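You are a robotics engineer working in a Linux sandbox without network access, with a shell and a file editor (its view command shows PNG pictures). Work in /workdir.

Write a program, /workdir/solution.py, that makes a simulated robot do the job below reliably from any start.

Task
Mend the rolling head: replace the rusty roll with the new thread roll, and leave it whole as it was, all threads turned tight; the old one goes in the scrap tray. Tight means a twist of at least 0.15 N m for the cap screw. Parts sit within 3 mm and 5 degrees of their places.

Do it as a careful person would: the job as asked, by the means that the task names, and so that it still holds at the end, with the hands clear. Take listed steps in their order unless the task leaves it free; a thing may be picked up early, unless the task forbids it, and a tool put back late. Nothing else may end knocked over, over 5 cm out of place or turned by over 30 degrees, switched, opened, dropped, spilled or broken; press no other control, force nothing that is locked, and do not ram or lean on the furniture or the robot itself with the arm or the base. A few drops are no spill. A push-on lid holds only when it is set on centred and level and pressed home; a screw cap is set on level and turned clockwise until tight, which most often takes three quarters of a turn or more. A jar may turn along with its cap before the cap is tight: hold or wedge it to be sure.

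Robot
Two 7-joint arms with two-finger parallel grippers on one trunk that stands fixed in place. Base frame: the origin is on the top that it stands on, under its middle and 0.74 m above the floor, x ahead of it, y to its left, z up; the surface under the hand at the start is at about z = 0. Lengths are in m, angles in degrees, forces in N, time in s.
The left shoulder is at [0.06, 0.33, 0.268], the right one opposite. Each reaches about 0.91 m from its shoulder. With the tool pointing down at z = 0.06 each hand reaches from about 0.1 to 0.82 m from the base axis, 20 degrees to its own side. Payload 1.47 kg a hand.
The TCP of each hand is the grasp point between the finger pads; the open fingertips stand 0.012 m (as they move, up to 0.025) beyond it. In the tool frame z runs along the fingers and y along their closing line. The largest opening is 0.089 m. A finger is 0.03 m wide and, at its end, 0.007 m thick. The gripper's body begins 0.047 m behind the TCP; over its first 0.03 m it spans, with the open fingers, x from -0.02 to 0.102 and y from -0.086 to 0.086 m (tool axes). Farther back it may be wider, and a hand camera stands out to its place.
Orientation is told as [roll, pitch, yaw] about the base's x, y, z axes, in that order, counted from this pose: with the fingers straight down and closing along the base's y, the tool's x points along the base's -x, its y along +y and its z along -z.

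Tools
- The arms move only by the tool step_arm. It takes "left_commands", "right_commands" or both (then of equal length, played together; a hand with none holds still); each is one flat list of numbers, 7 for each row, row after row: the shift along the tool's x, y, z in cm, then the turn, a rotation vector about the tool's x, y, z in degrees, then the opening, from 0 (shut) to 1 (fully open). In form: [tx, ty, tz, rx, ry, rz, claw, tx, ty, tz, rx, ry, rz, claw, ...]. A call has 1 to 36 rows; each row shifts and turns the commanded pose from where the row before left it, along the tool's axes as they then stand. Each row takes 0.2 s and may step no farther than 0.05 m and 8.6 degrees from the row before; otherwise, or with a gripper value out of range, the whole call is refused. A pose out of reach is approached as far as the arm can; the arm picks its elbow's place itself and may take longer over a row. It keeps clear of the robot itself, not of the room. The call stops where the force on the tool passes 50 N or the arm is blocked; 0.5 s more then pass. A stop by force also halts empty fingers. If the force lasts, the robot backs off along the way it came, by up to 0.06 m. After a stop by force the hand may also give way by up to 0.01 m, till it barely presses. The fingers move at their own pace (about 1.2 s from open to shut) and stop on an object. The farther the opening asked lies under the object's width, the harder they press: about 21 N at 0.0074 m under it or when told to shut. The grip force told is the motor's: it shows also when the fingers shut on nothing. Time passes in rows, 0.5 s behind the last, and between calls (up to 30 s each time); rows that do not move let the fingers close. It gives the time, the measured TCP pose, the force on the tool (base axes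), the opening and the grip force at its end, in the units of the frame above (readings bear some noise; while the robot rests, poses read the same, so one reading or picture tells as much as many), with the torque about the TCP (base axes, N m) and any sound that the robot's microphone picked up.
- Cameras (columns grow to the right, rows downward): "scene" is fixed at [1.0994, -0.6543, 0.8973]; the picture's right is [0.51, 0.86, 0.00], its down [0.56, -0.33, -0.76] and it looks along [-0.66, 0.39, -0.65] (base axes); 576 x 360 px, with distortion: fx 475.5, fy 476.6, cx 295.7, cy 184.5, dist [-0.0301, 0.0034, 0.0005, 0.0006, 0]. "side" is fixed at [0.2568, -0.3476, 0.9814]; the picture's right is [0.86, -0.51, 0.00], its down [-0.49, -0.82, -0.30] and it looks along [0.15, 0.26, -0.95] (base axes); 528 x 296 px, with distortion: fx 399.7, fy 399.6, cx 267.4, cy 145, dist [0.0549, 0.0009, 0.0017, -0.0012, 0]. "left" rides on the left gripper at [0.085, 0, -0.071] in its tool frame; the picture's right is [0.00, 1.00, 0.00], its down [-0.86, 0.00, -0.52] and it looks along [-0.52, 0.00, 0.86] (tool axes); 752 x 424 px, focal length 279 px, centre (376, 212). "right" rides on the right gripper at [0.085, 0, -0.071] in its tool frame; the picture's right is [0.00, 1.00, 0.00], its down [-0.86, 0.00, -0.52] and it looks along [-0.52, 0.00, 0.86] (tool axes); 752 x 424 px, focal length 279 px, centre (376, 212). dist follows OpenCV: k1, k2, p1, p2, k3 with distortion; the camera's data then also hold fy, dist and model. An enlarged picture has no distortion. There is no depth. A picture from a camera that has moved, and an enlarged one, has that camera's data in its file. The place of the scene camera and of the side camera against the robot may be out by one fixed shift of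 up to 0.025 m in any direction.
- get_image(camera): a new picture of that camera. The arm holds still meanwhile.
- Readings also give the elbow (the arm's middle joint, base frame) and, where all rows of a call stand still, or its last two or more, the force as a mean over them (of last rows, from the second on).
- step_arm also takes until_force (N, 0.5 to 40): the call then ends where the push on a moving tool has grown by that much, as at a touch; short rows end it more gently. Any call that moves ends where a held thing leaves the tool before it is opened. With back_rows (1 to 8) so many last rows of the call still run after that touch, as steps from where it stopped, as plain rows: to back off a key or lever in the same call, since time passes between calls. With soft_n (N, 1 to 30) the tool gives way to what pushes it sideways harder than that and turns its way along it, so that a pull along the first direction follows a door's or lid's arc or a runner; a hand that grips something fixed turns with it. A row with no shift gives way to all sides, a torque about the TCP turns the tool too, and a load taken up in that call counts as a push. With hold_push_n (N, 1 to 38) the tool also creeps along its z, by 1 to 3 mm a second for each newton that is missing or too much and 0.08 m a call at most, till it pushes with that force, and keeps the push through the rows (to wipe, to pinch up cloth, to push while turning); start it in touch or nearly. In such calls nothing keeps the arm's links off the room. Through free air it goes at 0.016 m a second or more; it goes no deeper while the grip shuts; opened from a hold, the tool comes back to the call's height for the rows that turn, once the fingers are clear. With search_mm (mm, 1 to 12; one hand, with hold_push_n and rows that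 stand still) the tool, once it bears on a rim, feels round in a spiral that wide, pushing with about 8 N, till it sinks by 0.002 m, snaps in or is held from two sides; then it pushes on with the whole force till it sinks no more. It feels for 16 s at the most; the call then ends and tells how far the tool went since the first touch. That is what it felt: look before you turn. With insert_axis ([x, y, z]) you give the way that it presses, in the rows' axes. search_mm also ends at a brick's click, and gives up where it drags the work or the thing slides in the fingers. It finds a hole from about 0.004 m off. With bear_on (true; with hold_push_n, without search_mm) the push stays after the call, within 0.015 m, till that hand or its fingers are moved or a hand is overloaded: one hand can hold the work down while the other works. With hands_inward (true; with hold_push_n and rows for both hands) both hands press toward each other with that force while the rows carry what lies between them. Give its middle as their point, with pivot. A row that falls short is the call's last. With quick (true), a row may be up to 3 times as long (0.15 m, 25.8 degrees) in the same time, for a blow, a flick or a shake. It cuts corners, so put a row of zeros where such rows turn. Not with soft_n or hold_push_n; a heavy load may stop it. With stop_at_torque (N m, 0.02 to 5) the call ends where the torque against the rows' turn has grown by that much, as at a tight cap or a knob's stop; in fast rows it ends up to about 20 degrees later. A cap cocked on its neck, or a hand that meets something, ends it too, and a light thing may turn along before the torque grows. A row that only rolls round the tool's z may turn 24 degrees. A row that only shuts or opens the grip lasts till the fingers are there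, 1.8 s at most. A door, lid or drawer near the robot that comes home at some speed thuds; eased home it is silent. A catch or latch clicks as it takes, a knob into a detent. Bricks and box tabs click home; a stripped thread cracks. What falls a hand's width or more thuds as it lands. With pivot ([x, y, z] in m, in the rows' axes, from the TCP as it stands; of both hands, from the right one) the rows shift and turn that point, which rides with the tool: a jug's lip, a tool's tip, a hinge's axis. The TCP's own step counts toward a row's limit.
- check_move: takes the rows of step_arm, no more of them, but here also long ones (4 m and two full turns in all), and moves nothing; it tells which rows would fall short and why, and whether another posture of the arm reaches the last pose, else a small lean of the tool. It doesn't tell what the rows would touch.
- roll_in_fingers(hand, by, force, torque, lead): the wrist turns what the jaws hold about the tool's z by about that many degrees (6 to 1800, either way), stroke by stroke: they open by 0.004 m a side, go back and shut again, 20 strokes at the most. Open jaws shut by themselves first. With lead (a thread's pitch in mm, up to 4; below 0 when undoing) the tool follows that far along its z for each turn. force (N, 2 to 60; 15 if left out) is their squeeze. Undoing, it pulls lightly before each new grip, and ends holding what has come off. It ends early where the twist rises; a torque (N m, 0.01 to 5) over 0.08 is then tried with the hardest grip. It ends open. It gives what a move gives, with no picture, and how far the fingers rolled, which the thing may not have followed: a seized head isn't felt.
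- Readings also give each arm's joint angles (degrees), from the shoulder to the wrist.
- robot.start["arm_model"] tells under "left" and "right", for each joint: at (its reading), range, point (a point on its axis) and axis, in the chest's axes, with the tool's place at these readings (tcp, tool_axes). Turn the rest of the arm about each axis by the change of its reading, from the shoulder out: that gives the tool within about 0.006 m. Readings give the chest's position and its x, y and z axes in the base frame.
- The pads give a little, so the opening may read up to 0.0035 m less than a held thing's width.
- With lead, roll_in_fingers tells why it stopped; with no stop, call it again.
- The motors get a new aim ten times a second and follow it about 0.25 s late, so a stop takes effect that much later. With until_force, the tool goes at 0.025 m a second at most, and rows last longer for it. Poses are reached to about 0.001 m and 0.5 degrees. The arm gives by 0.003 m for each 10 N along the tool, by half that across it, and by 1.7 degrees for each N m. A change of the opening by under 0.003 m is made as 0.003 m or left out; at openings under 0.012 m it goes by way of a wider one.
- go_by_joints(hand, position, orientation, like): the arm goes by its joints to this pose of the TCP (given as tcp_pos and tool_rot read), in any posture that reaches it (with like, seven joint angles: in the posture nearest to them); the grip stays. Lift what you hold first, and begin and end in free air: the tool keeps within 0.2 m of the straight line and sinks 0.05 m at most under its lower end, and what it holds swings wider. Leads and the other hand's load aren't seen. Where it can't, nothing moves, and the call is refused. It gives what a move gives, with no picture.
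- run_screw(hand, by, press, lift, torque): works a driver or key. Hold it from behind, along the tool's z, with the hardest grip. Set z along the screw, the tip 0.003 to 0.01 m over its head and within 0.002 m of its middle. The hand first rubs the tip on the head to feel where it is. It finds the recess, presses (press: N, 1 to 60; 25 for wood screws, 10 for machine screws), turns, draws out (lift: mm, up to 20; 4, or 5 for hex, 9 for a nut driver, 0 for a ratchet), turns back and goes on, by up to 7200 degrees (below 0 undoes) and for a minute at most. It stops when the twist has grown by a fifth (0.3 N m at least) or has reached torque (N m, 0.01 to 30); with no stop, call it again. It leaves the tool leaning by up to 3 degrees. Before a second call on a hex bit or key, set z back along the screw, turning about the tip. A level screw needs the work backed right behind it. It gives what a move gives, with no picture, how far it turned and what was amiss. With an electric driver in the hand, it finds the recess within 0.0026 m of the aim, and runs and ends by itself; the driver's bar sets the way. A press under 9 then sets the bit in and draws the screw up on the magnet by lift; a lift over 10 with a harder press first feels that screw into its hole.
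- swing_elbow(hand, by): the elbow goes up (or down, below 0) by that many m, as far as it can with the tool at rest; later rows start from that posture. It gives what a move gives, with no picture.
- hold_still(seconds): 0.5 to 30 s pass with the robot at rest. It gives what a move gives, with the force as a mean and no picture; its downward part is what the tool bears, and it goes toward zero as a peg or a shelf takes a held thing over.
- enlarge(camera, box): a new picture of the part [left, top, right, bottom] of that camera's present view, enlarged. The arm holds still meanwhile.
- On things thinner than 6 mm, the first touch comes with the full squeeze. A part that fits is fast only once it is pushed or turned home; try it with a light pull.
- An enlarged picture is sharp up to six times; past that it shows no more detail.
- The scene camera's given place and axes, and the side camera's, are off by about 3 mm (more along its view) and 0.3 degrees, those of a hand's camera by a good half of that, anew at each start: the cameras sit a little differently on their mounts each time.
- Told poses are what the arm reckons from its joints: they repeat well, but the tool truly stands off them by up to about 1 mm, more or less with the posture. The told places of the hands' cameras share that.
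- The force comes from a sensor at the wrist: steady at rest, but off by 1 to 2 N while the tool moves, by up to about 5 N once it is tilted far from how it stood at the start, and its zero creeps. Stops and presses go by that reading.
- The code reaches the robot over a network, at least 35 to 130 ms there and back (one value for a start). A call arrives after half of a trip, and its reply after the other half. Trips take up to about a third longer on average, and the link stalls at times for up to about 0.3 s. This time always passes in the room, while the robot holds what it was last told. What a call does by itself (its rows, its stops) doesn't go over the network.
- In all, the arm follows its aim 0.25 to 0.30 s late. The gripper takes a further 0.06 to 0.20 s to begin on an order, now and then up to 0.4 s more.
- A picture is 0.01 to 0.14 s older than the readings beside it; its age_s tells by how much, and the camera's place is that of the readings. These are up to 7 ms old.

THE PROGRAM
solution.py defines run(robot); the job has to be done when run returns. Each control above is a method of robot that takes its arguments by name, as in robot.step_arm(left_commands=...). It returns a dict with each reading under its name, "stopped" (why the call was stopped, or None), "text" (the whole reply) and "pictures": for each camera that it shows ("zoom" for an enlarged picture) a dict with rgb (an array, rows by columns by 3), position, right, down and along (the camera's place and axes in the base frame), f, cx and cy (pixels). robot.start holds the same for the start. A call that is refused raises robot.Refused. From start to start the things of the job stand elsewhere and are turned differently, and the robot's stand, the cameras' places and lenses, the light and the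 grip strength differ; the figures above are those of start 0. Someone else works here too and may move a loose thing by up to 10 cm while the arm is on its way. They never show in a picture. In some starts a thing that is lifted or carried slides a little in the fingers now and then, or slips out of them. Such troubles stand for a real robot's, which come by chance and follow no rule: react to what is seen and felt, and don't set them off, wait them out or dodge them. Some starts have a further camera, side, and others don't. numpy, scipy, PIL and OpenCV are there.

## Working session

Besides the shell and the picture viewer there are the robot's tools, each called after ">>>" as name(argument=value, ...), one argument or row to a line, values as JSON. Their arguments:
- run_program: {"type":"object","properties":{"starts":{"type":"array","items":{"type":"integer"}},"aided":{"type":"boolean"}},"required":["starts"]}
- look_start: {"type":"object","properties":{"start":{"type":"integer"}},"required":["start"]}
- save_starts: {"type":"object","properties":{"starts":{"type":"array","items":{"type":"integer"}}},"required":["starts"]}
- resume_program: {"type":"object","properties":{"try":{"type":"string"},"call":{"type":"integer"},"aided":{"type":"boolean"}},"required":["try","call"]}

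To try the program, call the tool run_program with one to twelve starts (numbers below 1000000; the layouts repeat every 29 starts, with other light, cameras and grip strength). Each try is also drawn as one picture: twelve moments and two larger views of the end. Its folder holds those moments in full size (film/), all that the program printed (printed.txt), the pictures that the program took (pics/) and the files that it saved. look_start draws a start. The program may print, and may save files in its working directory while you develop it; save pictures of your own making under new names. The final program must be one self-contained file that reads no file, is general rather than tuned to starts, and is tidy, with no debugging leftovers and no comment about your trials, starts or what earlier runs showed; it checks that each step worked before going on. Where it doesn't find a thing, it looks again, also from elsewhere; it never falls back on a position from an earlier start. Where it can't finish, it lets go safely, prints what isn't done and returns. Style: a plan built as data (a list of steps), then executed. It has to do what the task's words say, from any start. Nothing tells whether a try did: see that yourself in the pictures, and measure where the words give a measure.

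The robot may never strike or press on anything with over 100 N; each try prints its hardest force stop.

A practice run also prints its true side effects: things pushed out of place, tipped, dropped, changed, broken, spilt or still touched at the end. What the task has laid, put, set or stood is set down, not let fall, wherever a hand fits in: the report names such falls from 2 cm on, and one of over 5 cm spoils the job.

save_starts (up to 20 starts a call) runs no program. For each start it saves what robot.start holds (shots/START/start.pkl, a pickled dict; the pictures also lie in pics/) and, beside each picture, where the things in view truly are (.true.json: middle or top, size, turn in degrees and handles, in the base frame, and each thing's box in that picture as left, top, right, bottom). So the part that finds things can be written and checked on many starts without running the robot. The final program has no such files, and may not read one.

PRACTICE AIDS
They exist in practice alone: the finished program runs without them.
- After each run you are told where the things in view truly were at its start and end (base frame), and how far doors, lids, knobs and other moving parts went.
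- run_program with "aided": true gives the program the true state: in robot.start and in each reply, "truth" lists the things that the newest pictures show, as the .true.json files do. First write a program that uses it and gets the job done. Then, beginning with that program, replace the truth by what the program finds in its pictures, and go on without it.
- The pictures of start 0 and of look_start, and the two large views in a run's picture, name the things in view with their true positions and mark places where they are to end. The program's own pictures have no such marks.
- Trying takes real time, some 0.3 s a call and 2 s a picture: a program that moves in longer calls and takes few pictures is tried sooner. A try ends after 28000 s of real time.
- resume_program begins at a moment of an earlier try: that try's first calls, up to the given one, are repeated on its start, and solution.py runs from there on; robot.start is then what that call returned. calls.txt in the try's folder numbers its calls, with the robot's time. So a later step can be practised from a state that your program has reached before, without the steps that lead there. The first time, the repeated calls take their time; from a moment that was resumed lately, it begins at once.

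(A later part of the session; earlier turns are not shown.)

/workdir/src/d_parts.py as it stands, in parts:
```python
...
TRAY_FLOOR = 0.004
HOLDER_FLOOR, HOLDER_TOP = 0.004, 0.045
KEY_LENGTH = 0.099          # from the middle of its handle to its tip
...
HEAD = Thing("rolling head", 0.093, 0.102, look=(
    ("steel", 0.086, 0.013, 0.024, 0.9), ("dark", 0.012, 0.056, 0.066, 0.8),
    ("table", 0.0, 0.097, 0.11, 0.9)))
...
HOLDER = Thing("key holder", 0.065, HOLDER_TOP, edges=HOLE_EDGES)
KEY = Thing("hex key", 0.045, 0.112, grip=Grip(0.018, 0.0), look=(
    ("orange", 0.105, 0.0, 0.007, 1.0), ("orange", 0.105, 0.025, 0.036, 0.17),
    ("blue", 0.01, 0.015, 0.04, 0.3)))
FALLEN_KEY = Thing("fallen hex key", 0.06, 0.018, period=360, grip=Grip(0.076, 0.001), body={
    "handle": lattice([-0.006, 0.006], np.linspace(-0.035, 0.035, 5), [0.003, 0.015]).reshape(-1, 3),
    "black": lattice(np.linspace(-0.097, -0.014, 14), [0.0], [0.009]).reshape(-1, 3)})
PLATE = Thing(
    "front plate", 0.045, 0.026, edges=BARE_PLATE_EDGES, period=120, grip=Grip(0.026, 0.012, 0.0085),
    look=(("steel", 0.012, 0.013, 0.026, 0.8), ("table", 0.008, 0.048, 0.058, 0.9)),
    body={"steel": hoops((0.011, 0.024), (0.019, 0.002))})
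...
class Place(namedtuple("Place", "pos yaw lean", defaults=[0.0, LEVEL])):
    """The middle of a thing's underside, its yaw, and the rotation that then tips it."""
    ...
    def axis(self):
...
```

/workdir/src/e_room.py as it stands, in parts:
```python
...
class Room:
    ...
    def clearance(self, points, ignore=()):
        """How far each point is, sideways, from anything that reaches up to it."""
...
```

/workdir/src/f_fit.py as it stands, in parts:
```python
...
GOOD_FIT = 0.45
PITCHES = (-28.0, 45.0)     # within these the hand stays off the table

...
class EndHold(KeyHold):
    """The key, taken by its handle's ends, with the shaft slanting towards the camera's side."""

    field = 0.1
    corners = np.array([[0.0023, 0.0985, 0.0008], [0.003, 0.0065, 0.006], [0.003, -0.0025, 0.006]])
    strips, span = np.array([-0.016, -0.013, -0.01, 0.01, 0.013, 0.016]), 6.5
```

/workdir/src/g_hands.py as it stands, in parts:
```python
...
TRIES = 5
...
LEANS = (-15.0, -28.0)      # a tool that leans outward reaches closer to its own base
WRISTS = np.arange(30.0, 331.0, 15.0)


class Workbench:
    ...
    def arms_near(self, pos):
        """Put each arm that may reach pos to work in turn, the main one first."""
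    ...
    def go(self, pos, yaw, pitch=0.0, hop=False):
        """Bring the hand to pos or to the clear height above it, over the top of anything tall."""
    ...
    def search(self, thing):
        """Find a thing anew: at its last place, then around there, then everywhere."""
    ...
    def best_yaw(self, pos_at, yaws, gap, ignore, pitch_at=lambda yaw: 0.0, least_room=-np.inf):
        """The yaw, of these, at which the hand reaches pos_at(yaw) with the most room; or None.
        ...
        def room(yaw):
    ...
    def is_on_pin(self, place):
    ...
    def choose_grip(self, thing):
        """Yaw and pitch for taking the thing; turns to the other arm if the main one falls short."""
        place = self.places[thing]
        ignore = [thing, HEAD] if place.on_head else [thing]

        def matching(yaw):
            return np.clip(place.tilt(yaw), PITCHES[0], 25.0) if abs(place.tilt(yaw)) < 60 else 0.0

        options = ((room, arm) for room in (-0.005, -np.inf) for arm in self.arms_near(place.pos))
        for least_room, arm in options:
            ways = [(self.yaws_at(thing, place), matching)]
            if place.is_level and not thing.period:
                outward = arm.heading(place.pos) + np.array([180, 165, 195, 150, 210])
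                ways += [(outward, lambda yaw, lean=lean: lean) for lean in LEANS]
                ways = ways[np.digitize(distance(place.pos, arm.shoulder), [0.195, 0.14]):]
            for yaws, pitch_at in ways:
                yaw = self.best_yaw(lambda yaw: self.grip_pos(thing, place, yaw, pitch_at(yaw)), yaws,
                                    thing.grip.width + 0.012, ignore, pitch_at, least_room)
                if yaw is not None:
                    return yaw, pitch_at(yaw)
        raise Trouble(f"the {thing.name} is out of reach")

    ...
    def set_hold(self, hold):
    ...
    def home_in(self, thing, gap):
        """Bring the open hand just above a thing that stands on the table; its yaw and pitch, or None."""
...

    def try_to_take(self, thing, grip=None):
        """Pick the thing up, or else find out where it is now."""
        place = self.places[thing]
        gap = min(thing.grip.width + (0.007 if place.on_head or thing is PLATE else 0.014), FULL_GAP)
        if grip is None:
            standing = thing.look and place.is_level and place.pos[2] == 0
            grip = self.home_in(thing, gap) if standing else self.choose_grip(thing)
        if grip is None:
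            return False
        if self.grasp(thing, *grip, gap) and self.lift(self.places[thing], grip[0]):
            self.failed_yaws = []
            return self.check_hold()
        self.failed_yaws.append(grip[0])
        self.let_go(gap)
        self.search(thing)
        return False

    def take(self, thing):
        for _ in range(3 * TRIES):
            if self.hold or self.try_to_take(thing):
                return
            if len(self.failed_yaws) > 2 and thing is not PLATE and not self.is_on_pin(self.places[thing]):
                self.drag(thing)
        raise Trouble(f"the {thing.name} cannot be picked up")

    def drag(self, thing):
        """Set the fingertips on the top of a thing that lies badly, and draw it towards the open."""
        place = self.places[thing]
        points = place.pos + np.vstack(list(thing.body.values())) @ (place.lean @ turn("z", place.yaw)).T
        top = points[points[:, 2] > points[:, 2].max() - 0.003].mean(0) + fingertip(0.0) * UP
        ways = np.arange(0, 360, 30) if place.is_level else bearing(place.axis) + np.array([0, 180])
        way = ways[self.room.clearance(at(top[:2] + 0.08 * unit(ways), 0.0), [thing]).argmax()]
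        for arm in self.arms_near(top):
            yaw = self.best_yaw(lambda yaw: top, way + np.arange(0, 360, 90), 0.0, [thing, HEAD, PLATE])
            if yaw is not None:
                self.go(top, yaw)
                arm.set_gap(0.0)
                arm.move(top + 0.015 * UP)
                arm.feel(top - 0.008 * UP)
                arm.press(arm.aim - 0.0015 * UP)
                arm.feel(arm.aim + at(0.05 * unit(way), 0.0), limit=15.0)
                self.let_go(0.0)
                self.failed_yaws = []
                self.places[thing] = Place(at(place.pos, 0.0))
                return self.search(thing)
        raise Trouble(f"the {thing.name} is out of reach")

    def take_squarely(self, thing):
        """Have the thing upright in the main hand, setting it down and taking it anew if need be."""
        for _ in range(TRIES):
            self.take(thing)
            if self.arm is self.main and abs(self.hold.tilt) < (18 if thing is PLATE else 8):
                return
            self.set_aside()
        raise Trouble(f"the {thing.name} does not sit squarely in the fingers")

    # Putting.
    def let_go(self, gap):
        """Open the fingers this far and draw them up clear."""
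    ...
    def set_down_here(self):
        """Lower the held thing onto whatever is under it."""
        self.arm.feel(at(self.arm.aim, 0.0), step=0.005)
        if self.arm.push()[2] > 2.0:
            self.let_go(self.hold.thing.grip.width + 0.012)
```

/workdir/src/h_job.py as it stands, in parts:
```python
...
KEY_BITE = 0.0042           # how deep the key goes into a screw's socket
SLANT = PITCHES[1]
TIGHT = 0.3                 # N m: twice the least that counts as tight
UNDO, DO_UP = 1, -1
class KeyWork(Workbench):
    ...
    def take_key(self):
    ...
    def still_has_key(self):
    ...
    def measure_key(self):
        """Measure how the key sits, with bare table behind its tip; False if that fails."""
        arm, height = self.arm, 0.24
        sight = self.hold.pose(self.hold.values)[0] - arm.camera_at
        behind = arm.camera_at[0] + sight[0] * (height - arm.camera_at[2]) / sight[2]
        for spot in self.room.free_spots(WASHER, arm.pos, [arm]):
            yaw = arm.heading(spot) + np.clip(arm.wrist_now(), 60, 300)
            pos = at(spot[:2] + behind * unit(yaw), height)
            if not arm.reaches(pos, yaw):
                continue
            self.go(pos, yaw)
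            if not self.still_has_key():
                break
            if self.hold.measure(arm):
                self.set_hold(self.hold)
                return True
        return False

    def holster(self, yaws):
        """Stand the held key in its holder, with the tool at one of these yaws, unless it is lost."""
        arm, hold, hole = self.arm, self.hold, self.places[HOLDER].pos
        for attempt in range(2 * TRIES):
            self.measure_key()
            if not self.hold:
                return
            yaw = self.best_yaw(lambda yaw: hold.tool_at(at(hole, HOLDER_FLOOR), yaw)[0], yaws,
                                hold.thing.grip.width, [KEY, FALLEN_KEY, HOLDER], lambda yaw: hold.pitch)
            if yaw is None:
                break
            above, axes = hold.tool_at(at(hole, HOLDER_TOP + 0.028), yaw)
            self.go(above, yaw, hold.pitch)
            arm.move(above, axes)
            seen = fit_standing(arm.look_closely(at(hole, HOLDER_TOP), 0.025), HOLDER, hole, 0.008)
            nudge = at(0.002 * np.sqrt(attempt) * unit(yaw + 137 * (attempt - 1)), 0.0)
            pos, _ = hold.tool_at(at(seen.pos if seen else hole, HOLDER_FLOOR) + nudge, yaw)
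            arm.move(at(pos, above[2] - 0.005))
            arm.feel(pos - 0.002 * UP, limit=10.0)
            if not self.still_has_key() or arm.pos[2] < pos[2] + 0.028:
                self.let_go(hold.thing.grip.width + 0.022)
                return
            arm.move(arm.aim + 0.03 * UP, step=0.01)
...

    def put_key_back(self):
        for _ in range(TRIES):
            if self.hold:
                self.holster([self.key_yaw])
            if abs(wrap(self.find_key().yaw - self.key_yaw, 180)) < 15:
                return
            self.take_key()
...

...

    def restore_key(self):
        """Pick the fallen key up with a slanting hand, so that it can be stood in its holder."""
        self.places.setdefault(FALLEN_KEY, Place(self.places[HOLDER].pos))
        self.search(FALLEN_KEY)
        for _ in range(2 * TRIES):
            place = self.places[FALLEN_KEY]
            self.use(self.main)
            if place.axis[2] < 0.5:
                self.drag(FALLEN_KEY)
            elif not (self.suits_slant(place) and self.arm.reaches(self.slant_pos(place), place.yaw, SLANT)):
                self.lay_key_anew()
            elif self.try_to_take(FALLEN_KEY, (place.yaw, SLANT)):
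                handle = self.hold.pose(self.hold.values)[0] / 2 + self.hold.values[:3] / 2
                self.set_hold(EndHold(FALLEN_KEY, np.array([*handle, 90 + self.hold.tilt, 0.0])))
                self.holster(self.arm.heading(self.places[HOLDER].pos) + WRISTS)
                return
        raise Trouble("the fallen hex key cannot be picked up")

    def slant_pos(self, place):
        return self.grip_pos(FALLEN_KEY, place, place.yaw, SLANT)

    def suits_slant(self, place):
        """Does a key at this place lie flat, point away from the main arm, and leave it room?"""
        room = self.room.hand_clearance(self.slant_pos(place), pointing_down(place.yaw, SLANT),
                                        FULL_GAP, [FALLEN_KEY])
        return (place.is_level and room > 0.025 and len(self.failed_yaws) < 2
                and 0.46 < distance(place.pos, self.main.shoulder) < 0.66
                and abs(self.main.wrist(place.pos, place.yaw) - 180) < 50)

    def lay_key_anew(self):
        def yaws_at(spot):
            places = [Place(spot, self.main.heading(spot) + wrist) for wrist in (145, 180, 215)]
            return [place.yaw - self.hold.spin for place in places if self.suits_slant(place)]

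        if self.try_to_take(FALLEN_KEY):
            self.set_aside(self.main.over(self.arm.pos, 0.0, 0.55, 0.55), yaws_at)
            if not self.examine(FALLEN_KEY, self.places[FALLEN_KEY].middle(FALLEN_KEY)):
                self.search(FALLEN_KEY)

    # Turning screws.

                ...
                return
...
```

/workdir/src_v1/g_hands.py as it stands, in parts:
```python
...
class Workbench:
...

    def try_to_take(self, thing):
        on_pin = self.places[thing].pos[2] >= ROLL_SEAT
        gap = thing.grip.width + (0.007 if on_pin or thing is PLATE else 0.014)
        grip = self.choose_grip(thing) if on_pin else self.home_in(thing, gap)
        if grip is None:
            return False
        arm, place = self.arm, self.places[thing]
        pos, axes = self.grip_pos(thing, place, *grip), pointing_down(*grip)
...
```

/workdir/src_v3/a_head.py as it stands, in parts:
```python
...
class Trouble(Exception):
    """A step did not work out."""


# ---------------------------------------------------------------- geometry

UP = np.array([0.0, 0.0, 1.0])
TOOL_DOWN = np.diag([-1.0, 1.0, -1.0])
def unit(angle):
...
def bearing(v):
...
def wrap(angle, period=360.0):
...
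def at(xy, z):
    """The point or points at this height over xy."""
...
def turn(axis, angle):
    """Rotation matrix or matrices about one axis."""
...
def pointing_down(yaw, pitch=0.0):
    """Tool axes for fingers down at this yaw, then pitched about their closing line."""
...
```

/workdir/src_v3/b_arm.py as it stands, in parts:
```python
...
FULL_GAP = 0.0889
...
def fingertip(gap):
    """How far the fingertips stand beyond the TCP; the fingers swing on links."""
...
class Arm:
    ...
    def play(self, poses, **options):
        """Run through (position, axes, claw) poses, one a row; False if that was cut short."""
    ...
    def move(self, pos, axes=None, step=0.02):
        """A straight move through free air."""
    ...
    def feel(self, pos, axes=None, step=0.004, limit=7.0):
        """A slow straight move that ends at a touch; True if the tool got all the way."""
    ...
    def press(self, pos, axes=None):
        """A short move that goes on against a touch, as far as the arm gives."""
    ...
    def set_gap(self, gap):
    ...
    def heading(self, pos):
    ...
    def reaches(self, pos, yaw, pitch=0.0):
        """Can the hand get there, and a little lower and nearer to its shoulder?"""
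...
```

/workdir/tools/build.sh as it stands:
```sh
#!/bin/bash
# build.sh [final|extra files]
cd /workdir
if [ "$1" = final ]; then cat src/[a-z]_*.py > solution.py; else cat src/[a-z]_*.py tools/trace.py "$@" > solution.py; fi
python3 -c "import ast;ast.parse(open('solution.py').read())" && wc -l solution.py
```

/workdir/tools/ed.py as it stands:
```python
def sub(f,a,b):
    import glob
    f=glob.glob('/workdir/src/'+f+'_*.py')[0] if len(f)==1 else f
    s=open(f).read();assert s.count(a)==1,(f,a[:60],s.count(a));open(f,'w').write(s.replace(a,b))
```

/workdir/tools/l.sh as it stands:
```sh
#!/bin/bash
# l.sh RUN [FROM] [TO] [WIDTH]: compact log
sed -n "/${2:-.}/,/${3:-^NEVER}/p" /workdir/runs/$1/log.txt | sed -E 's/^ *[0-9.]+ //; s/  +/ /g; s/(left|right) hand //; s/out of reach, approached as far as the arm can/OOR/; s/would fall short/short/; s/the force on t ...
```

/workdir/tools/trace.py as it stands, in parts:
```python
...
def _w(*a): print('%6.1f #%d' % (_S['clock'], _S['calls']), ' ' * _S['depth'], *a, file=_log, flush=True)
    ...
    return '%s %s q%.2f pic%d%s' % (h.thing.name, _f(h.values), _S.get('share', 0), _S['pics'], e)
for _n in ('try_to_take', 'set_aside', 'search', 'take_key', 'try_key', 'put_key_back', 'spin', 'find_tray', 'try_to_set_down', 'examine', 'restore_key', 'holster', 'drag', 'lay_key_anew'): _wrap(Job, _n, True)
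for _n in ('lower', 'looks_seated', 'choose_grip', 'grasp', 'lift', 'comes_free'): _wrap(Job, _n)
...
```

```bash
cd /workdir && cat > /tmp/e.py <<'EOF'
exec(open('tools/ed.py').read())
import re
s=open('src/h_job.py').read()
a=s.index('    def restore_key(self):'); b=s.index('    # Turning screws.')
s=s[:a]+'''    def restore_key(self):
        """Pick the fallen key up by its handle's ends, swivel it upright and stand it in its holder."""
        self.places.setdefault(FALLEN_KEY, Place(self.places[HOLDER].pos))
        self.search(FALLEN_KEY)
        for _ in range(TRIES):
            if self.places[FALLEN_KEY].axis[2] < 0.5:
                self.drag(FALLEN_KEY)
        self.take_squarely(FALLEN_KEY)
        self.swivel_key()
        self.holster(self.arm.heading(self.places[HOLDER].pos) + WRISTS)

    def swivel_key(self):
        """Push the level key's tip against a side of the holder until it hangs down from the fingers."""
        arm, flat, block = self.arm, self.hold, self.places[HOLDER]
        handle = (flat.pose(flat.values)[0] + flat.values[:3]) / 2
        side = 1 if abs(wrap(flat.spin)) < 90 else -1       # along which the shaft points: the tool's x or -x
        self.set_hold(EndHold(FALLEN_KEY, np.array([*handle, 0.0, 0.0])))

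        def pitch(share):
            return (share - 1) * (flat.tilt + side * (90 - SWIVEL))

        def pose(yaw, share, short=0.0):
            way, axes = -side * unit(yaw), pointing_down(yaw, pitch(share))
            tip = at(block.pos[:2] - (HOLDER_WIDTH / 2 + 0.003 + short) * way, HOLDER_TOP - 0.012)
            up, across = KEY_LENGTH * unit((1 - share) * SWIVEL)
            return tip + at(-across * way, up) - axes @ handle, axes

        yaws = [yaw for yaw in block.yaw + np.arange(0, 360, 90) if arm.reaches(pose(yaw, 1)[0], yaw)]
        yaw = self.best_yaw(lambda yaw: pose(yaw, 0, 0.008)[0], yaws, FULL_GAP, [KEY, FALLEN_KEY, HOLDER],
                            lambda yaw: pitch(0))
        if yaw is None:
            raise Trouble("there is no room to swivel the hex key")
        start, axes = pose(yaw, 0, 0.008)
        self.go(start, yaw, pitch(0))
        if self.still_has_key():
            arm.move(start + 0.04 * UP, axes)
            arm.feel(start)
            arm.play([(*pose(yaw, share), 0.0) for share in np.linspace(0, 1, 16)], until_force=15.0)
            arm.move(arm.aim + at(0.008 * side * unit(yaw), 0.03), step=0.005)

'''+s[b:]
open('src/h_job.py','w').write(s)
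sub('h', "SLANT = PITCHES[1]\n", "SWIVEL = 60.0               # a fallen key's shaft is this far from upright as it meets the holder\n")
sub('d', "HOLDER_FLOOR, HOLDER_TOP = 0.004, 0.045", "HOLDER_FLOOR, HOLDER_TOP, HOLDER_WIDTH = 0.004, 0.045, 0.035")
sub('h', '''            self.go(above, yaw, hold.pitch)
            arm.move(above, axes)
''', '''            self.go(above, yaw, hold.pitch)
            arm.move(above, axes)
            if not self.still_has_key():
                return
''')
sub('h', '''        for attempt in range(2 * TRIES):
            self.measure_key()
            if not self.hold:
                return
''', '''        for attempt in range(2 * TRIES):
            if self.hold:
                self.measure_key()
            if not self.hold:
                return
''')
sub('h', '''            if self.hold:
                self.holster([self.key_yaw])
            if abs(wrap(''', '''            self.holster([self.key_yaw])
            if abs(wrap(''')
sub('h', '''            if self.hold:
                self.holster([self.key_yaw])
        raise Trouble("the hex key does not sit''', '''            self.holster([self.key_yaw])
        raise Trouble("the hex key does not sit''')
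sub('f', '''    """The key, taken by its handle's ends, with the shaft slanting towards the camera's side."""

    field = 0.1
    corners = np.array([[0.0023, 0.0985, 0.0008], [0.003, 0.0065, 0.006], [0.003, -0.0025, 0.006]])''', '''    """The key, hanging by its handle's ends."""

    corners = np.array([[0.0023, 0.0985, 0.0008], [0.003, 0.0065, 0.006], [-0.003, -0.0025, 0.006]])''')
sub('f', "PITCHES = (-28.0, 45.0)     # within these", "PITCHES = (-28.0, 45.0)     # within these")
# taking: drag what is out of reach
sub('a', '''    """A step did not work out."""
''', '''    """A step did not work out."""


class OutOfReach(Trouble):
    """No hand gets to a thing as it lies."""
''')
sub('g', '''                    return yaw, pitch_at(yaw)
        raise Trouble(f"the {thing.name} is out of reach")''', '''                    return yaw, pitch_at(yaw)
        raise OutOfReach(f"the {thing.name} is out of reach")''')
sub('g', '''    def try_to_take(self, thing, grip=None):
        """Pick the thing up, or else find out where it is now."""
        place = self.places[thing]
        gap = min(thing.grip.width + (0.007 if place.on_head or thing is PLATE else 0.014), FULL_GAP)
        if grip is None:
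            standing = thing.look and place.is_level and place.pos[2] == 0
            grip = self.home_in(thing, gap) if standing else self.choose_grip(thing)
''', '''    def try_to_take(self, thing):
        """Pick the thing up, or else find out where it is now."""
        place = self.places[thing]
        gap = min(thing.grip.width + (0.007 if place.on_head or thing is PLATE else 0.014), FULL_GAP)
        standing = thing.look and place.is_level and place.pos[2] == 0
        grip = self.home_in(thing, gap) if standing else self.choose_grip(thing)
''')
s=open('src/g_hands.py').read()
a=s.index('    def take(self, thing):'); b=s.index('    def take_squarely')
s=s[:a]+'''    def take(self, thing):
        for _ in range(3 * TRIES):
            try:
                if self.hold or self.try_to_take(thing):
                    return
                lies_badly = len(self.failed_yaws) > 2
            except OutOfReach:
                lies_badly = True
            if lies_badly and thing is not PLATE and not self.is_on_pin(self.places[thing]):
                self.drag(thing)
        raise Trouble(f"the {thing.name} cannot be picked up")

    def drag(self, thing):
        """Set the fingertips on the top of a thing that lies badly, and draw it towards the open."""
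        place = self.places[thing]
        points = place.pos + np.vstack(list(thing.body.values())) @ (place.lean @ turn("z", place.yaw)).T
        top = points[points[:, 2] > points[:, 2].max() - 0.003].mean(0)
        ways = np.arange(0, 360, 30) if place.is_level else bearing(place.axis) + np.array([0, 180])
        way = ways[self.room.clearance(at(top[:2] + 0.08 * unit(ways), 0.0), [thing]).argmax()]
        for pitch, arm in ((pitch, arm) for pitch in (0.0, *LEANS) for arm in self.arms_near(top)):
            def touch(yaw):
                return top - pointing_down(yaw, pitch) @ [0.015 if pitch else 0.0, 0.0, fingertip(0.0)]

            yaws = arm.heading(top) + OUTWARD if pitch else way + np.arange(0, 360, 90)
            yaw = self.best_yaw(touch, yaws, 0.0, [thing, HEAD, PLATE], lambda yaw: pitch)
            if yaw is not None:
                self.go(touch(yaw), yaw, pitch)
                arm.set_gap(0.0)
                arm.move(touch(yaw) + 0.015 * UP)
                arm.feel(touch(yaw) - 0.008 * UP)
                arm.press(arm.aim - 0.0015 * UP)
                arm.feel(arm.aim + at(0.05 * unit(way), 0.0), limit=15.0)
                self.let_go(0.0)
                self.failed_yaws = []
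                self.places[thing] = Place(at(place.pos, 0.0))
                return self.search(thing)
        raise OutOfReach(f"the {thing.name} is out of reach")

'''+s[b:]
open('src/g_hands.py','w').write(s)
sub('g', '''WRISTS = np.arange(30.0, 331.0, 15.0)
''', '''WRISTS = np.arange(30.0, 331.0, 15.0)
OUTWARD = np.array([180.0, 165.0, 195.0, 150.0, 210.0])     # the turns of the wrist for such a lean
''')
sub('g', '''                outward = arm.heading(place.pos) + np.array([180, 165, 195, 150, 210])
                ways += [(outward, lambda yaw, lean=lean: lean) for lean in LEANS]
''', '''                ways += [(arm.heading(place.pos) + OUTWARD, lambda yaw, lean=lean: lean) for lean in LEANS]
''')
EOF
python3 /tmp/e.py; sed -i "s/'lay_key_anew'/'swivel_key'/" tools/trace.py; awk 'length>110{print FILENAME":"FNR": "length}' src/*.py; ls runs/046_start1001/state*; grep "==" runs/046_start1001/log.txt | tail -7
cat > /tmp/x.py <<'EOF'
def _drop(job):
    job.arm.set_gap(0.05); job.arm.set_gap(0.0)
def _go(job):
    job.take_key()
    a, b = job.places[HOLDER].pos, job.places[HEAD].pos
    p = a + 0.3 * (b - a)
    job.go(at(p, 0.2), job.arm.heading(p) + 100)
    _S['held'] = 'key'
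    _drop(job); job.still_has_key()
    job.put_key_back()
EOF
tools/resume.sh 046_start1001 422 15 /tmp/x.py
```

```text
runs/046_start1001/state_116.txt
runs/046_start1001/state_146.txt
runs/046_start1001/state_155.txt
runs/046_start1001/state_170.txt
runs/046_start1001/state_189.txt
runs/046_start1001/state_241.txt
runs/046_start1001/state_25.txt
runs/046_start1001/state_267.txt
runs/046_start1001/state_293.txt
runs/046_start1001/state_314.txt
runs/046_start1001/state_350.txt
runs/046_start1001/state_386.txt
runs/046_start1001/state_422.txt
runs/046_start1001/state_449.txt
runs/046_start1001/state_458.txt
runs/046_start1001/state_468.txt
runs/046_start1001/state_484.txt
runs/046_start1001/state_493.txt
runs/046_start1001/state_56.txt
runs/046_start1001/state_86.txt
 918.1 #386  == spin cap screw 3 in
1041.1 #422  == tighten cap screw 1
1078.0 #449  == tighten cap screw 2
1088.9 #458  == tighten cap screw 3
1101.3 #468  == put the hex key back
1122.8 #484  == inspect the head
1129.5 #493  == draw the hand back
2092 solution.py
```

>>> resume_program(
  try="046_start1001",
  call=422,
  aided=true,
)

```text
start 1001: the program ran to its end; ended at 1797 s after 486 calls; force stops 0; side effects: none; picture: runs/047_start1001/film.png
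truly, at the start (base frame, m): thread roll middle [0.353, 0.299, 0.013], turned -76.0 degrees; thread roll middle [0.31, 0.076, 0.057], turned -135.0 degrees; thread roll middle [0.348, 0.114, 0.057], turned -135.0 degrees; bronze thrust washer middle [0.348, 0.114, 0.073], turned -135.0 degrees; front plate middle [0.313, 0.111, 0.089], turned -135.0 degrees; cap screw middle [0.296, 0.128, 0.082], turned -135.0 degrees; cap screw middle [0.31, 0.076, 0.082], turned -135.0 degrees; cap screw middle [0.348, 0.114, 0.082], turned -135.0 degrees; rusty roll middle [0.296, 0.128, 0.057], turned -135.0 degrees; scrap tray top [0.479, 0.193, 0.004], turned 176.0 degrees; leaflet middle [0.598, -0.047, 0.133], turned -137.0 degrees; scrap tray middle [0.479, 0.193, 0.015], turned 176.0 degrees; tee handled hex key middle [0.194, -0.06, 0.058], turned -135.0 degrees
truly, at the end (base frame, m): thread roll middle [0.296, 0.128, 0.057], turned -143.0 degrees; bronze thrust washer middle [0.297, 0.128, 0.073], turned -150.0 degrees; thread roll middle [0.31, 0.076, 0.057], turned -135.0 degrees; bronze thrust washer middle [0.31, 0.076, 0.073], turned -135.0 degrees; thread roll middle [0.348, 0.114, 0.057], turned -135.0 degrees; bronze thrust washer middle [0.348, 0.114, 0.073], turned -135.0 degrees; front plate middle [0.313, 0.112, 0.089], turned -135.0 degrees; cap screw middle [0.296, 0.128, 0.082], turned -98.0 degrees; cap screw middle [0.31, 0.076, 0.082], turned -95.0 degrees; cap screw middle [0.348, 0.114, 0.082], turned -96.0 degrees; rusty roll middle [0.48, 0.192, 0.017], turned -4.0 degrees; scrap tray top [0.479, 0.193, 0.004], turned 176.0 degrees; tee handled hex key middle [0.194, -0.061, 0.058], turned 45.0 degrees; leaflet middle [0.598, -0.047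, 0.133], turned -137.0 degrees; scrap tray middle [0.479, 0.193, 0.015], turned 176.0 degrees
done
```

```bash
cd /workdir && tools/l.sh 047_start1001 . NEVER 150 | head -70
```

```text
#422 > take_key 
#426 fit_oblong hex_key,[192.0 -56.6 180.0] -> P([194.9 -60.0 0.0],45.8) 
#430 fit_oblong hex_key,[194.9 -60.0 0.0] -> P([195.0 -59.2 0.0],-135.3) 
#432 feel [195.0 -59.2 99.0] miss [-0.3 -0.1 -0.2] dF [0.1 0.5 0.2] gap 39.6 elb 0.00
#434 feel [195.0 -59.2 149.0] miss [0.0 0.3 -0.1] dF [ 0. 0.4 -0.5] gap 17.6 elb -0.01
#437 ! step_arm heard: thud
#438 > put_key_back 
#438 > holster (44.68)
#441 fit_oblong hex_key,[194.9 -60.0 180.0] -> None 
#441 > restore_key 
#452 leads (_,_,_,_),fallen_hex_key -> ([236.0 -40.0 15.0],[196.0 2.0 25.0],[216.0 -20.0 45.0],[200.0 -14.0 95.0]) 
#459 fit_lying (_,_,_),fallen_hex_key,[236.0 -40.0 15.0] -> P([214.5 -16.7 13.0],-135.1,lean26>-46) q0.95 pic10 true [247.0 11.0 4.0] tilt 90 yaw -45.
#464 choose_grip fallen_hex_key -> (44.85,-0.6722) 
#470 feel [217.2 -19.7 30.0] miss [0.0 0.4 2.2] dF [-0.3 1.7 6. ] gap 88.8 elb 0.00
#471 grasp fallen_hex_key,44.85,-0.6722,0.0889 -> True 
#472 feel [217.2 -19.7 45.0] miss [-0.5 -0.1 0.5] dF [ 0.2 -0.4 -0.3] gap 78.0 elb 0.00
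#472 lift P([214.5 -16.7 13.0],-135.1,lean26>-46),44.85 -> True 
#472 > swivel_key 
#481 feel [116.1 -133.0 96.1] miss [-0.1 0.5 -0.2] dF [0.3 0.5 0. ] gap 78.0 elb 0.01
#483 > holster 
#487 measure -> False fallen hex key [-0.7 -5.7 15.3 0.0 0.0] q0.95 pic11 err [-41.8 5.6 -48.7] tilt 89
#490 measure -> False fallen hex key [-0.7 -5.7 15.3 0.0 0.0] q0.95 pic12 err [-42.5 5.8 -48.1] tilt 89
#493 measure -> False fallen hex key [-0.7 -5.7 15.3 0.0 0.0] q0.95 pic13 err [-42.3 5.4 -48.1] tilt 89
#496 measure -> True fallen hex key [12.4 -5.7 1.8 -30.0 0.0] q0.95 pic14 err [-32.4 5.3 -28.7] tilt 89
#500 fit_standing key_holder,[194.9 -60.0 0.0],0.008 -> P([193.8 -60.1 0.0],0.0) q0.52 pic15 
#502 feel [190.5 -47.6 96.4] miss [-0.7 -1.3 0.5] dF [0.3 0.5 0. ] gap 78.0 elb 0.02
#508 fit_oblong hex_key,[194.9 -60.0 180.0] -> None 
#508 > restore_key 
#515 fit_lying (_,_,_),fallen_hex_key,[217.2 -19.6 21.0] -> P([171.4 -64.3 47.3],-132.4,lean56>141) q0.98 pic19 true [197.0 -26.0 19.0] tilt 92 yaw -4
#519 choose_grip fallen_hex_key -> (47.58,-4.716) 
#524 feel [165.2 -60.1 61.3] miss [-0.7 0.1 -0.6] dF [0.5 0.2 0.4] gap 82.8 elb 0.01
#525 grasp fallen_hex_key,47.58,-4.716,0.083 -> False 
#535 fit_lying (_,_,_),fallen_hex_key,[165.7 -59.6 52.3] -> P([171.0 -61.2 52.5],-132.7,lean78>137) q0.95 pic22 true [194.0 -23.0 18.0] tilt 91 yaw -4
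#540 choose_grip fallen_hex_key -> (-132.7,0.2211) 
#547 feel [164.5 -55.2 63.4] miss [-0.4 -0.1 -0.3] dF [0.4 0.1 0.2] gap 83.6 elb 0.02
#548 grasp fallen_hex_key,-132.7,0.2211,0.083 -> False 
#558 fit_lying (_,_,_),fallen_hex_key,[164.5 -55.2 54.4] -> P([170.7 -60.8 52.6],-132.6,lean79>137) q0.95 pic25 true [194.0 -23.0 18.0] tilt 90 yaw -4
#562 choose_grip fallen_hex_key -> (47.35,-0.587) 
#567 feel [164.1 -54.9 63.3] miss [0.1 -0.7 0.9] dF [-0.7 0. 0. ] gap 82.8 elb 0.02
#568 grasp fallen_hex_key,47.35,-0.587,0.083 -> False 
#579 fit_lying (_,_,_),fallen_hex_key,[164.2 -54.8 54.3] -> P([169.6 -59.6 54.9],-133.5,lean85>136) q0.95 pic28 true [194.0 -23.0 19.0] tilt 90 yaw -4
#579 > drag fallen_hex_key
#584 ! step_arm stopped in row 5 (left hand): touch
#584 feel [165.6 -55.2 107.2] miss [0.6 -1.1 13.0] dF [0.1 0.4 0.3] gap 0.0 elb -0.02
#585 press [166.2 -56.4 118.6] miss [0.1 0.6 1.5] dF [ 0. -0.1 2.2] dM [-0.06 -0.03 -0.01]
#586 feel [130.0 -21.9 118.6] miss [0.2 -0.2 1.9] dF [-1.1 0.6 4.1] gap 0.0 elb -0.06
#588 ! step_arm heard: thud
#599 leads (_,_,_,_),fallen_hex_key -> ([138.0 22.0 5.0],[88.0 54.0 5.0],[110.0 40.0 35.0],[126.0 18.0 65.0]) 
#607 fit_lying (_,_,_),fallen_hex_key,[138.0 22.0 5.0] -> P([112.0 36.6 0.0],-123.1) q0.96 pic35 true [137.0 72.0 0.0] tilt 90 yaw 148.0
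#612 choose_grip fallen_hex_key -> (56.87,0) 
#617 ! step_arm stopped in row 8 (left hand): touch
#617 feel [112.0 36.6 18.0] miss [1.1 -0.5 6.6] dF [0.5 0.4 0. ] gap 88.8 elb -0.01
#617 grasp fallen_hex_key,56.87,0,0.0889 -> False 
#629 leads (_,_,_,_),fallen_hex_key -> ([88.0 52.0 5.0],[138.0 22.0 5.0],[110.0 46.0 45.0],[138.0 34.0 65.0]) 
#637 fit_lying (_,_,_),fallen_hex_key,[88.0 52.0 5.0] -> P([113.5 34.9 0.0],-122.6) q0.97 pic42 true [137.0 72.0 0.0] tilt 90 yaw 148.0
#641 choose_grip fallen_hex_key -> (-122.6,0) 
#647 ! step_arm stopped in row 8 (left hand): touch
#647 feel [113.5 34.9 18.0] miss [-0.2 -0.4 5.9] dF [-0.4 0.7 2.4] gap 88.8 elb -0.02
#647 grasp fallen_hex_key,-122.6,0,0.0889 -> False 
#662 leads (_,_,_,_),fallen_hex_key -> ([88.0 52.0 5.0],[138.0 20.0 5.0],[110.0 46.0 45.0],[132.0 28.0 65.0]) 
#670 fit_lying (_,_,_),fallen_hex_key,[88.0 52.0 5.0] -> P([114.7 35.9 0.0],-121.7) q0.95 pic49 true [137.0 72.0 0.0] tilt 90 yaw 148.0
#675 choose_grip fallen_hex_key -> (58.28,0) 
#680 ! step_arm stopped in row 8 (left hand): touch
#680 feel [114.7 35.9 18.0] miss [0.1 0.5 6.4] dF [0. 0.1 0.4] gap 88.8 elb -0.01
#680 grasp fallen_hex_key,58.28,0,0.0889 -> False 
#693 leads (_,_,_,_),fallen_hex_key -> ([88.0 52.0 5.0],[138.0 22.0 5.0],[110.0 46.0 45.0],[138.0 34.0 65.0]) 
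#700 fit_lying (_,_,_),fallen_hex_key,[88.0 52.0 5.0] -> P([113.1 34.0 0.0],-122.4) q0.97 pic56 true [137.0 72.0 0.0] tilt 90 yaw 148.0
#700 > drag fallen_hex_key
#705 ! step_arm stopped in row 5 (left hand): touch
#705 feel [113.1 34.0 31.6] miss [0.6 0.2 10.7] dF [-0.3 0.8 1. ] gap 0.0 elb 0.01
```

```bash
cd /workdir && tools/l.sh 047_start1001 "#705 press" NEVER 150 | grep -v leads | head -70
```

```text
(no output)
```

```bash
cd /workdir && tools/l.sh 047_start1001 "#70[6-9]" NEVER 150 | grep -v leads | head -70
```

```text
#706 press [113.7 34.1 40.5] miss [-0.0 -0.3 1.7] dF [-0.2 1.2 3.7] dM [-0.02 -0.02 0.02]
#707 feel [113.7 84.1 40.5] miss [-0.1 -2.0 1.8] dF [-0.4 -1.7 4.4] gap 0.0 elb 0.02
#726 fit_lying (_,_,_),fallen_hex_key,[138.0 70.0 5.0] -> P([113.2 84.2 0.0],-121.7) q1.00 pic63 true [137.0 120.0 0.0] tilt 90 yaw 149.0
#727 choose_grip fallen_hex_key -> (58.33,0) 
#727 ! detour [180.0 71.4 168.6] [113.2 84.2 155.4]
#734 feel [113.2 84.2 18.0] miss [-0.5 0.1 0.9] dF [ 0.3 -0.1 0.4] gap 88.4 elb -0.02
#735 grasp fallen_hex_key,58.33,0,0.0889 -> True 
#736 feel [113.2 84.2 33.0] miss [-0.2 0.5 0.6] dF [ 0. -0.3 0. ] gap 76.0 elb -0.02
#736 lift P([113.2 84.2 0.0],-121.7),58.33 -> True 
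#736 > swivel_key 
#745 feel [118.5 -138.1 91.4] miss [-1.1 0.0 0.6] dF [-0.4 0.1 0.4] gap 76.0 elb 0.01
#747 > holster 
#751 measure -> False fallen hex key [-0.1 -0.4 10.2 0.0 0.0] q1.00 pic64 err [-43.5 -0.1 -41.0] tilt 87
#754 measure -> False fallen hex key [-0.1 -0.4 10.2 0.0 0.0] q1.00 pic65 err [-43.4 0.4 -41.0] tilt 87
#757 measure -> False fallen hex key [-0.1 -0.4 10.2 0.0 0.0] q1.00 pic66 err [-43.2 0.2 -41.1] tilt 87
#760 measure -> False fallen hex key [-0.1 -0.4 10.2 0.0 0.0] q1.00 pic67 err [-44.1 0.3 -40.9] tilt 87
#763 measure -> False fallen hex key [-0.1 -0.4 10.2 0.0 0.0] q1.00 pic68 err [-44.0 -0.2 -40.7] tilt 87
#766 measure -> False fallen hex key [-0.1 -0.4 10.2 0.0 0.0] q1.00 pic69 err [-43.9 0.3 -40.8] tilt 87
#769 measure -> False fallen hex key [-0.1 -0.4 10.2 0.0 0.0] q1.00 pic70 err [-44.1 0.1 -40.9] tilt 87
#772 measure -> False fallen hex key [-0.1 -0.4 10.2 0.0 0.0] q1.00 pic71 err [-44.1 0.1 -40.3] tilt 87
#776 fit_standing key_holder,[194.9 -60.0 0.0],0.008 -> P([193.8 -60.6 0.0],0.0) q0.52 pic72 
#778 feel [193.4 -60.8 111.2] miss [-0.2 -0.2 -0.4] dF [0.2 0.1 0.4] gap 76.0 elb 0.00
#779 ! step_arm heard: thud
#784 fit_oblong hex_key,[194.9 -60.0 180.0] -> None 
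#784 > restore_key 
#802 fit_lying (_,_,_),fallen_hex_key,[154.0 -76.0 55.0] -> P([180.2 -71.4 45.7],-77.8,lean28>12) q0.91 pic80 true [174.0 -28.0 44.0] tilt 90 yaw -168
#807 choose_grip fallen_hex_key -> (102.2,-0.2689) 
#813 feel [184.3 -70.6 62.7] miss [-1.0 0.6 -0.2] dF [ 0. 0.1 -0.4] gap 82.8 elb 0.02
#814 grasp fallen_hex_key,102.2,-0.2689,0.083 -> True 
#815 press [175.3 -71.7 67.3] miss [-0.7 -0.2 -0.2] dF [ 0.1 0.3 -0.9] dM [-0.06 0.02 0. ]
#816 press [175.3 -71.6 67.3] miss [-0.5 -0.3 -0.3] dF [ 0.1 0.4 -0.6] dM [-0.07 0.02 0. ]
#817 feel [175.3 -71.6 111.5] miss [-1.2 -0.2 -0.2] dF [-0.4 0.1 -1.3] gap 76.0 elb 0.00
#817 lift P([180.2 -71.4 45.7],-77.8,lean28>12),102.2 -> True 
#817 > swivel_key 
#826 feel [269.4 -139.2 90.8] miss [-0.6 -0.7 0.0] dF [-0.1 -0.6 0. ] gap 76.0 elb 0.04
#828 > holster 
#832 measure -> True fallen hex key [1.6 -4.9 12.1 -1.5 0.0] q0.91 pic81 err [0.8 4.3 -0.4] tilt 1
#837 fit_standing key_holder,[194.9 -60.0 0.0],0.008 -> P([194.2 -60.5 0.0],0.0) q0.62 pic82 
#839 ! step_arm stopped in row 9 (left hand): touch
#839 feel [189.1 -61.7 113.0] miss [-0.6 -1.2 41.3] dF [-0.2 0.3 0.6] gap 76.0 elb -0.04
#844 measure -> True fallen hex key [1.0 -4.9 12.4 -3.2 0.0] q0.62 pic83 err [1.4 4.2 -0.9] tilt 3
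#848 fit_standing key_holder,[194.9 -60.0 0.0],0.008 -> P([194.2 -60.5 0.0],0.0) q0.62 pic84 
#850 ! step_arm stopped in row 9 (left hand): touch
#850 feel [188.1 -60.2 113.3] miss [-0.4 -0.1 40.5] dF [-0.1 0.4 1. ] gap 76.0 elb -0.04
#856 measure -> True fallen hex key [1.4 -4.9 11.6 -4.9 0.0] q0.62 pic85 err [1.1 4.4 -0.5] tilt 4
#860 fit_standing key_holder,[194.9 -60.0 0.0],0.008 -> P([194.1 -60.5 0.0],0.0) q0.60 pic86 
#862 ! step_arm stopped in row 9 (left hand): touch
#862 feel [187.6 -62.4 112.4] miss [-0.1 -0.5 41.2] dF [ 0. -0.3 0.9] gap 76.0 elb -0.03
#867 measure -> True fallen hex key [0.8 -4.9 12.3 -6.6 0.0] q0.60 pic87 err [1.1 5.1 -1.9] tilt 7
#871 fit_standing key_holder,[194.9 -60.0 0.0],0.008 -> P([194.2 -60.5 0.0],0.0) q0.60 pic88 
#873 feel [192.1 -58.6 113.1] miss [1.1 -0.2 0.5] dF [0. 3.7 2.3] gap 76.0 elb -0.02
#879 fit_oblong hex_key,[194.9 -60.0 180.0] -> P([194.2 -60.3 0.0],-162.0) 
#879 > take_key 
#882 fit_oblong hex_key,[194.2 -60.3 180.0] -> P([194.0 -60.4 0.0],-161.7) 
#886 fit_oblong hex_key,[194.0 -60.4 0.0] -> P([192.7 -59.8 0.0],-161.4) 
#888 feel [192.7 -59.8 99.0] miss [0.4 -0.5 0.8] dF [-0.1 -0.1 0. ] gap 40.4 elb 0.00
#890 feel [192.7 -59.8 149.0] miss [0.8 -0.1 0.4] dF [-0.3 0.1 -0.6] gap 17.6 elb -0.03
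#890 > holster (44.68)
#895 measure -> True hex key [1.1 0.0 1.6 -0.7 0.0] q0.60 pic92 err [0.6 0.2 1.0] tilt 1
#900 fit_standing key_holder,[194.0 -60.4 0.0],0.008 -> P([193.4 -60.5 0.0],0.0) q0.52 pic93 
#902 feel [194.3 -59.6 102.5] miss [0.3 -0.6 3.3] dF [-0.2 3.6 8.3] gap 17.6 elb 0.00
#908 fit_oblong hex_key,[194.0 -60.4 180.0] -> P([193.9 -60.8 0.0],45.7) 
#908 END
```

```bash
cd /workdir && cat > /tmp/e.py <<'EOF'
exec(open('tools/ed.py').read())
sub('h', "SWIVEL = 60.0 ", "SWIVEL = 48.0 ")
sub('h', "axis[2] < 0.5:", "axis[2] < 0.7:")
sub('h', '''        self.swivel_key()
        self.holster(self.arm.heading(self.places[HOLDER].pos) + WRISTS)
''', '''        self.swivel_key()
        if self.measure_key() and abs(self.hold.tilt) < 20:
            self.holster(self.arm.heading(self.places[HOLDER].pos) + WRISTS)
        elif self.hold:
            self.set_down_here()
''')
sub('h', '''        arm, flat, block = self.arm, self.hold, self.places[HOLDER]
        handle = (flat.pose(flat.values)[0] + flat.values[:3]) / 2
''', '''        arm, flat, hole = self.arm, self.hold, self.places[HOLDER].pos
        handle = (flat.pose(flat.values)[0] + flat.values[:3]) / 2 * [1, 0, 1]
''')
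sub('h', '''            return (share - 1) * (flat.tilt + side * (90 - SWIVEL))
''', '''            return -min(1.0, 2 - 2 * share) * (flat.tilt + side * (90 - SWIVEL))
''')
sub('h', '''            tip = at(block.pos[:2] - (HOLDER_WIDTH / 2 + 0.003 + short) * way, HOLDER_TOP - 0.012)
''', '''            tip = at(hole[:2] - (HOLDER_WIDTH / 2 + 0.002 + short) * way, HOLDER_TOP - 0.017)
''')
sub('h', "yaws = [yaw for yaw in block.yaw + np.arange(0, 360, 90)", "yaws = [yaw for yaw in self.key_yaw + np.arange(0, 360, 90)")
sub('h', "np.linspace(0, 1, 16)], until_force=15.0)", "np.linspace(0, 1, 17)], until_force=20.0)")
sub('h', '''        """Measure how the key sits, with bare table behind its tip; False if that fails."""
        arm, height = self.arm, 0.24
''', '''        """Measure how the key sits, with bare table behind its tip; False if that fails or it is lost."""
        if not self.hold:
            return False
        arm, height = self.arm, 0.24
''')
sub('h', '''            if self.hold:
                self.measure_key()
            if not self.hold:
                return
''', '''            self.measure_key()
            if not self.hold:
                return
''')
sub('g', '''            self.let_go(self.hold.thing.grip.width + 0.012)''', '''            self.places[self.hold.thing] = Place(at(self.arm.pos, 0.0))
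            self.let_go(self.hold.thing.grip.width + 0.012)''')
EOF
python3 /tmp/e.py
cat > tools/x_keydrop.py <<'EOF'
def _drop(job):
    job.arm.set_gap(0.05); job.arm.set_gap(0.0)
def _go(job):
    for share, side, wr in DROPS:
        _w('DROP', share, side, wr)
        job.take_key()
        a, b = job.places[HOLDER].pos, job.places[HEAD].pos
        p = a + share * (b - a) + at(side * unit(bearing(b - a) + 90), 0.0)
        job.go(at(p, 0.2), job.arm.heading(p) + wr)
        _S['held'] = 'key'
        _drop(job); job.still_has_key()
        job.put_key_back()
EOF
cat > tools/k.sh <<'EOF'
#!/bin/bash
# k.sh RUN: short log of key recoveries
/workdir/tools/l.sh $1 . NEVER 170 | grep -E "DROP|restore|fit_lying|grasp|drag|swivel|measure|thud|TROUBLE|Error|END|set_aside|50|blocked|OOR|stopped" | grep -v -E "^#[0-9]+ (feel|press|leads|fit_oblong|fit_standing|lift|choose)" | sed -E 's/fallen.hex.key/FK/g; s/\(_,_,_\),FK,\[[^]]*\] -> //; s/ pic[0-9]+//; s/! step_arm //'
EOF
chmod +x tools/k.sh; (cat tools/x_keydrop.py; echo "DROPS=[(0.3,0,100),(0.6,0.03,200),(1.0,0.02,250),(0.0,0.01,160)]") > /tmp/x.py; tools/resume.sh 046_start1001 422 15 /tmp/x.py
```

```text
2100 solution.py
```

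>>> resume_program(
  try="046_start1001",
  call=422,
  aided=true,
)

```text
start 1001: the program ran to its end; ended at 3547 s after 1457 calls; force stops 0; side effects: none; picture: runs/048_start1001/film.png
truly, at the start (base frame, m): thread roll middle [0.353, 0.299, 0.013], turned -76.0 degrees; thread roll middle [0.31, 0.076, 0.057], turned -135.0 degrees; thread roll middle [0.348, 0.114, 0.057], turned -135.0 degrees; bronze thrust washer middle [0.348, 0.114, 0.073], turned -135.0 degrees; front plate middle [0.313, 0.111, 0.089], turned -135.0 degrees; cap screw middle [0.296, 0.128, 0.082], turned -135.0 degrees; cap screw middle [0.31, 0.076, 0.082], turned -135.0 degrees; cap screw middle [0.348, 0.114, 0.082], turned -135.0 degrees; rusty roll middle [0.296, 0.128, 0.057], turned -135.0 degrees; scrap tray top [0.479, 0.193, 0.004], turned 176.0 degrees; leaflet middle [0.598, -0.047, 0.133], turned -137.0 degrees; scrap tray middle [0.479, 0.193, 0.015], turned 176.0 degrees; tee handled hex key middle [0.194, -0.06, 0.058], turned -135.0 degrees
truly, at the end (base frame, m): thread roll middle [0.296, 0.128, 0.057], turned -143.0 degrees; bronze thrust washer middle [0.297, 0.128, 0.073], turned -150.0 degrees; thread roll middle [0.31, 0.076, 0.057], turned -135.0 degrees; bronze thrust washer middle [0.31, 0.076, 0.073], turned -135.0 degrees; thread roll middle [0.348, 0.114, 0.057], turned -135.0 degrees; bronze thrust washer middle [0.348, 0.114, 0.073], turned -135.0 degrees; front plate middle [0.313, 0.112, 0.089], turned -135.0 degrees; cap screw middle [0.296, 0.128, 0.082], turned -98.0 degrees; cap screw middle [0.31, 0.076, 0.082], turned -95.0 degrees; cap screw middle [0.348, 0.114, 0.082], turned -96.0 degrees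; rusty roll middle [0.498, 0.148, 0.017], turned -4.0 degrees; scrap tray top [0.487, 0.172, 0.004], turned -180.0 degrees; tee handled hex key middle [0.187, 0.107, 0.054], turned 87.0 degrees; scrap tray middle [0.487, 0.172, 0.015], turned -180.0 degrees; leaflet middle [0.598, -0.047, 0.133], turned -137.0 degrees
trouble the fallen hex key cannot be picked up
```

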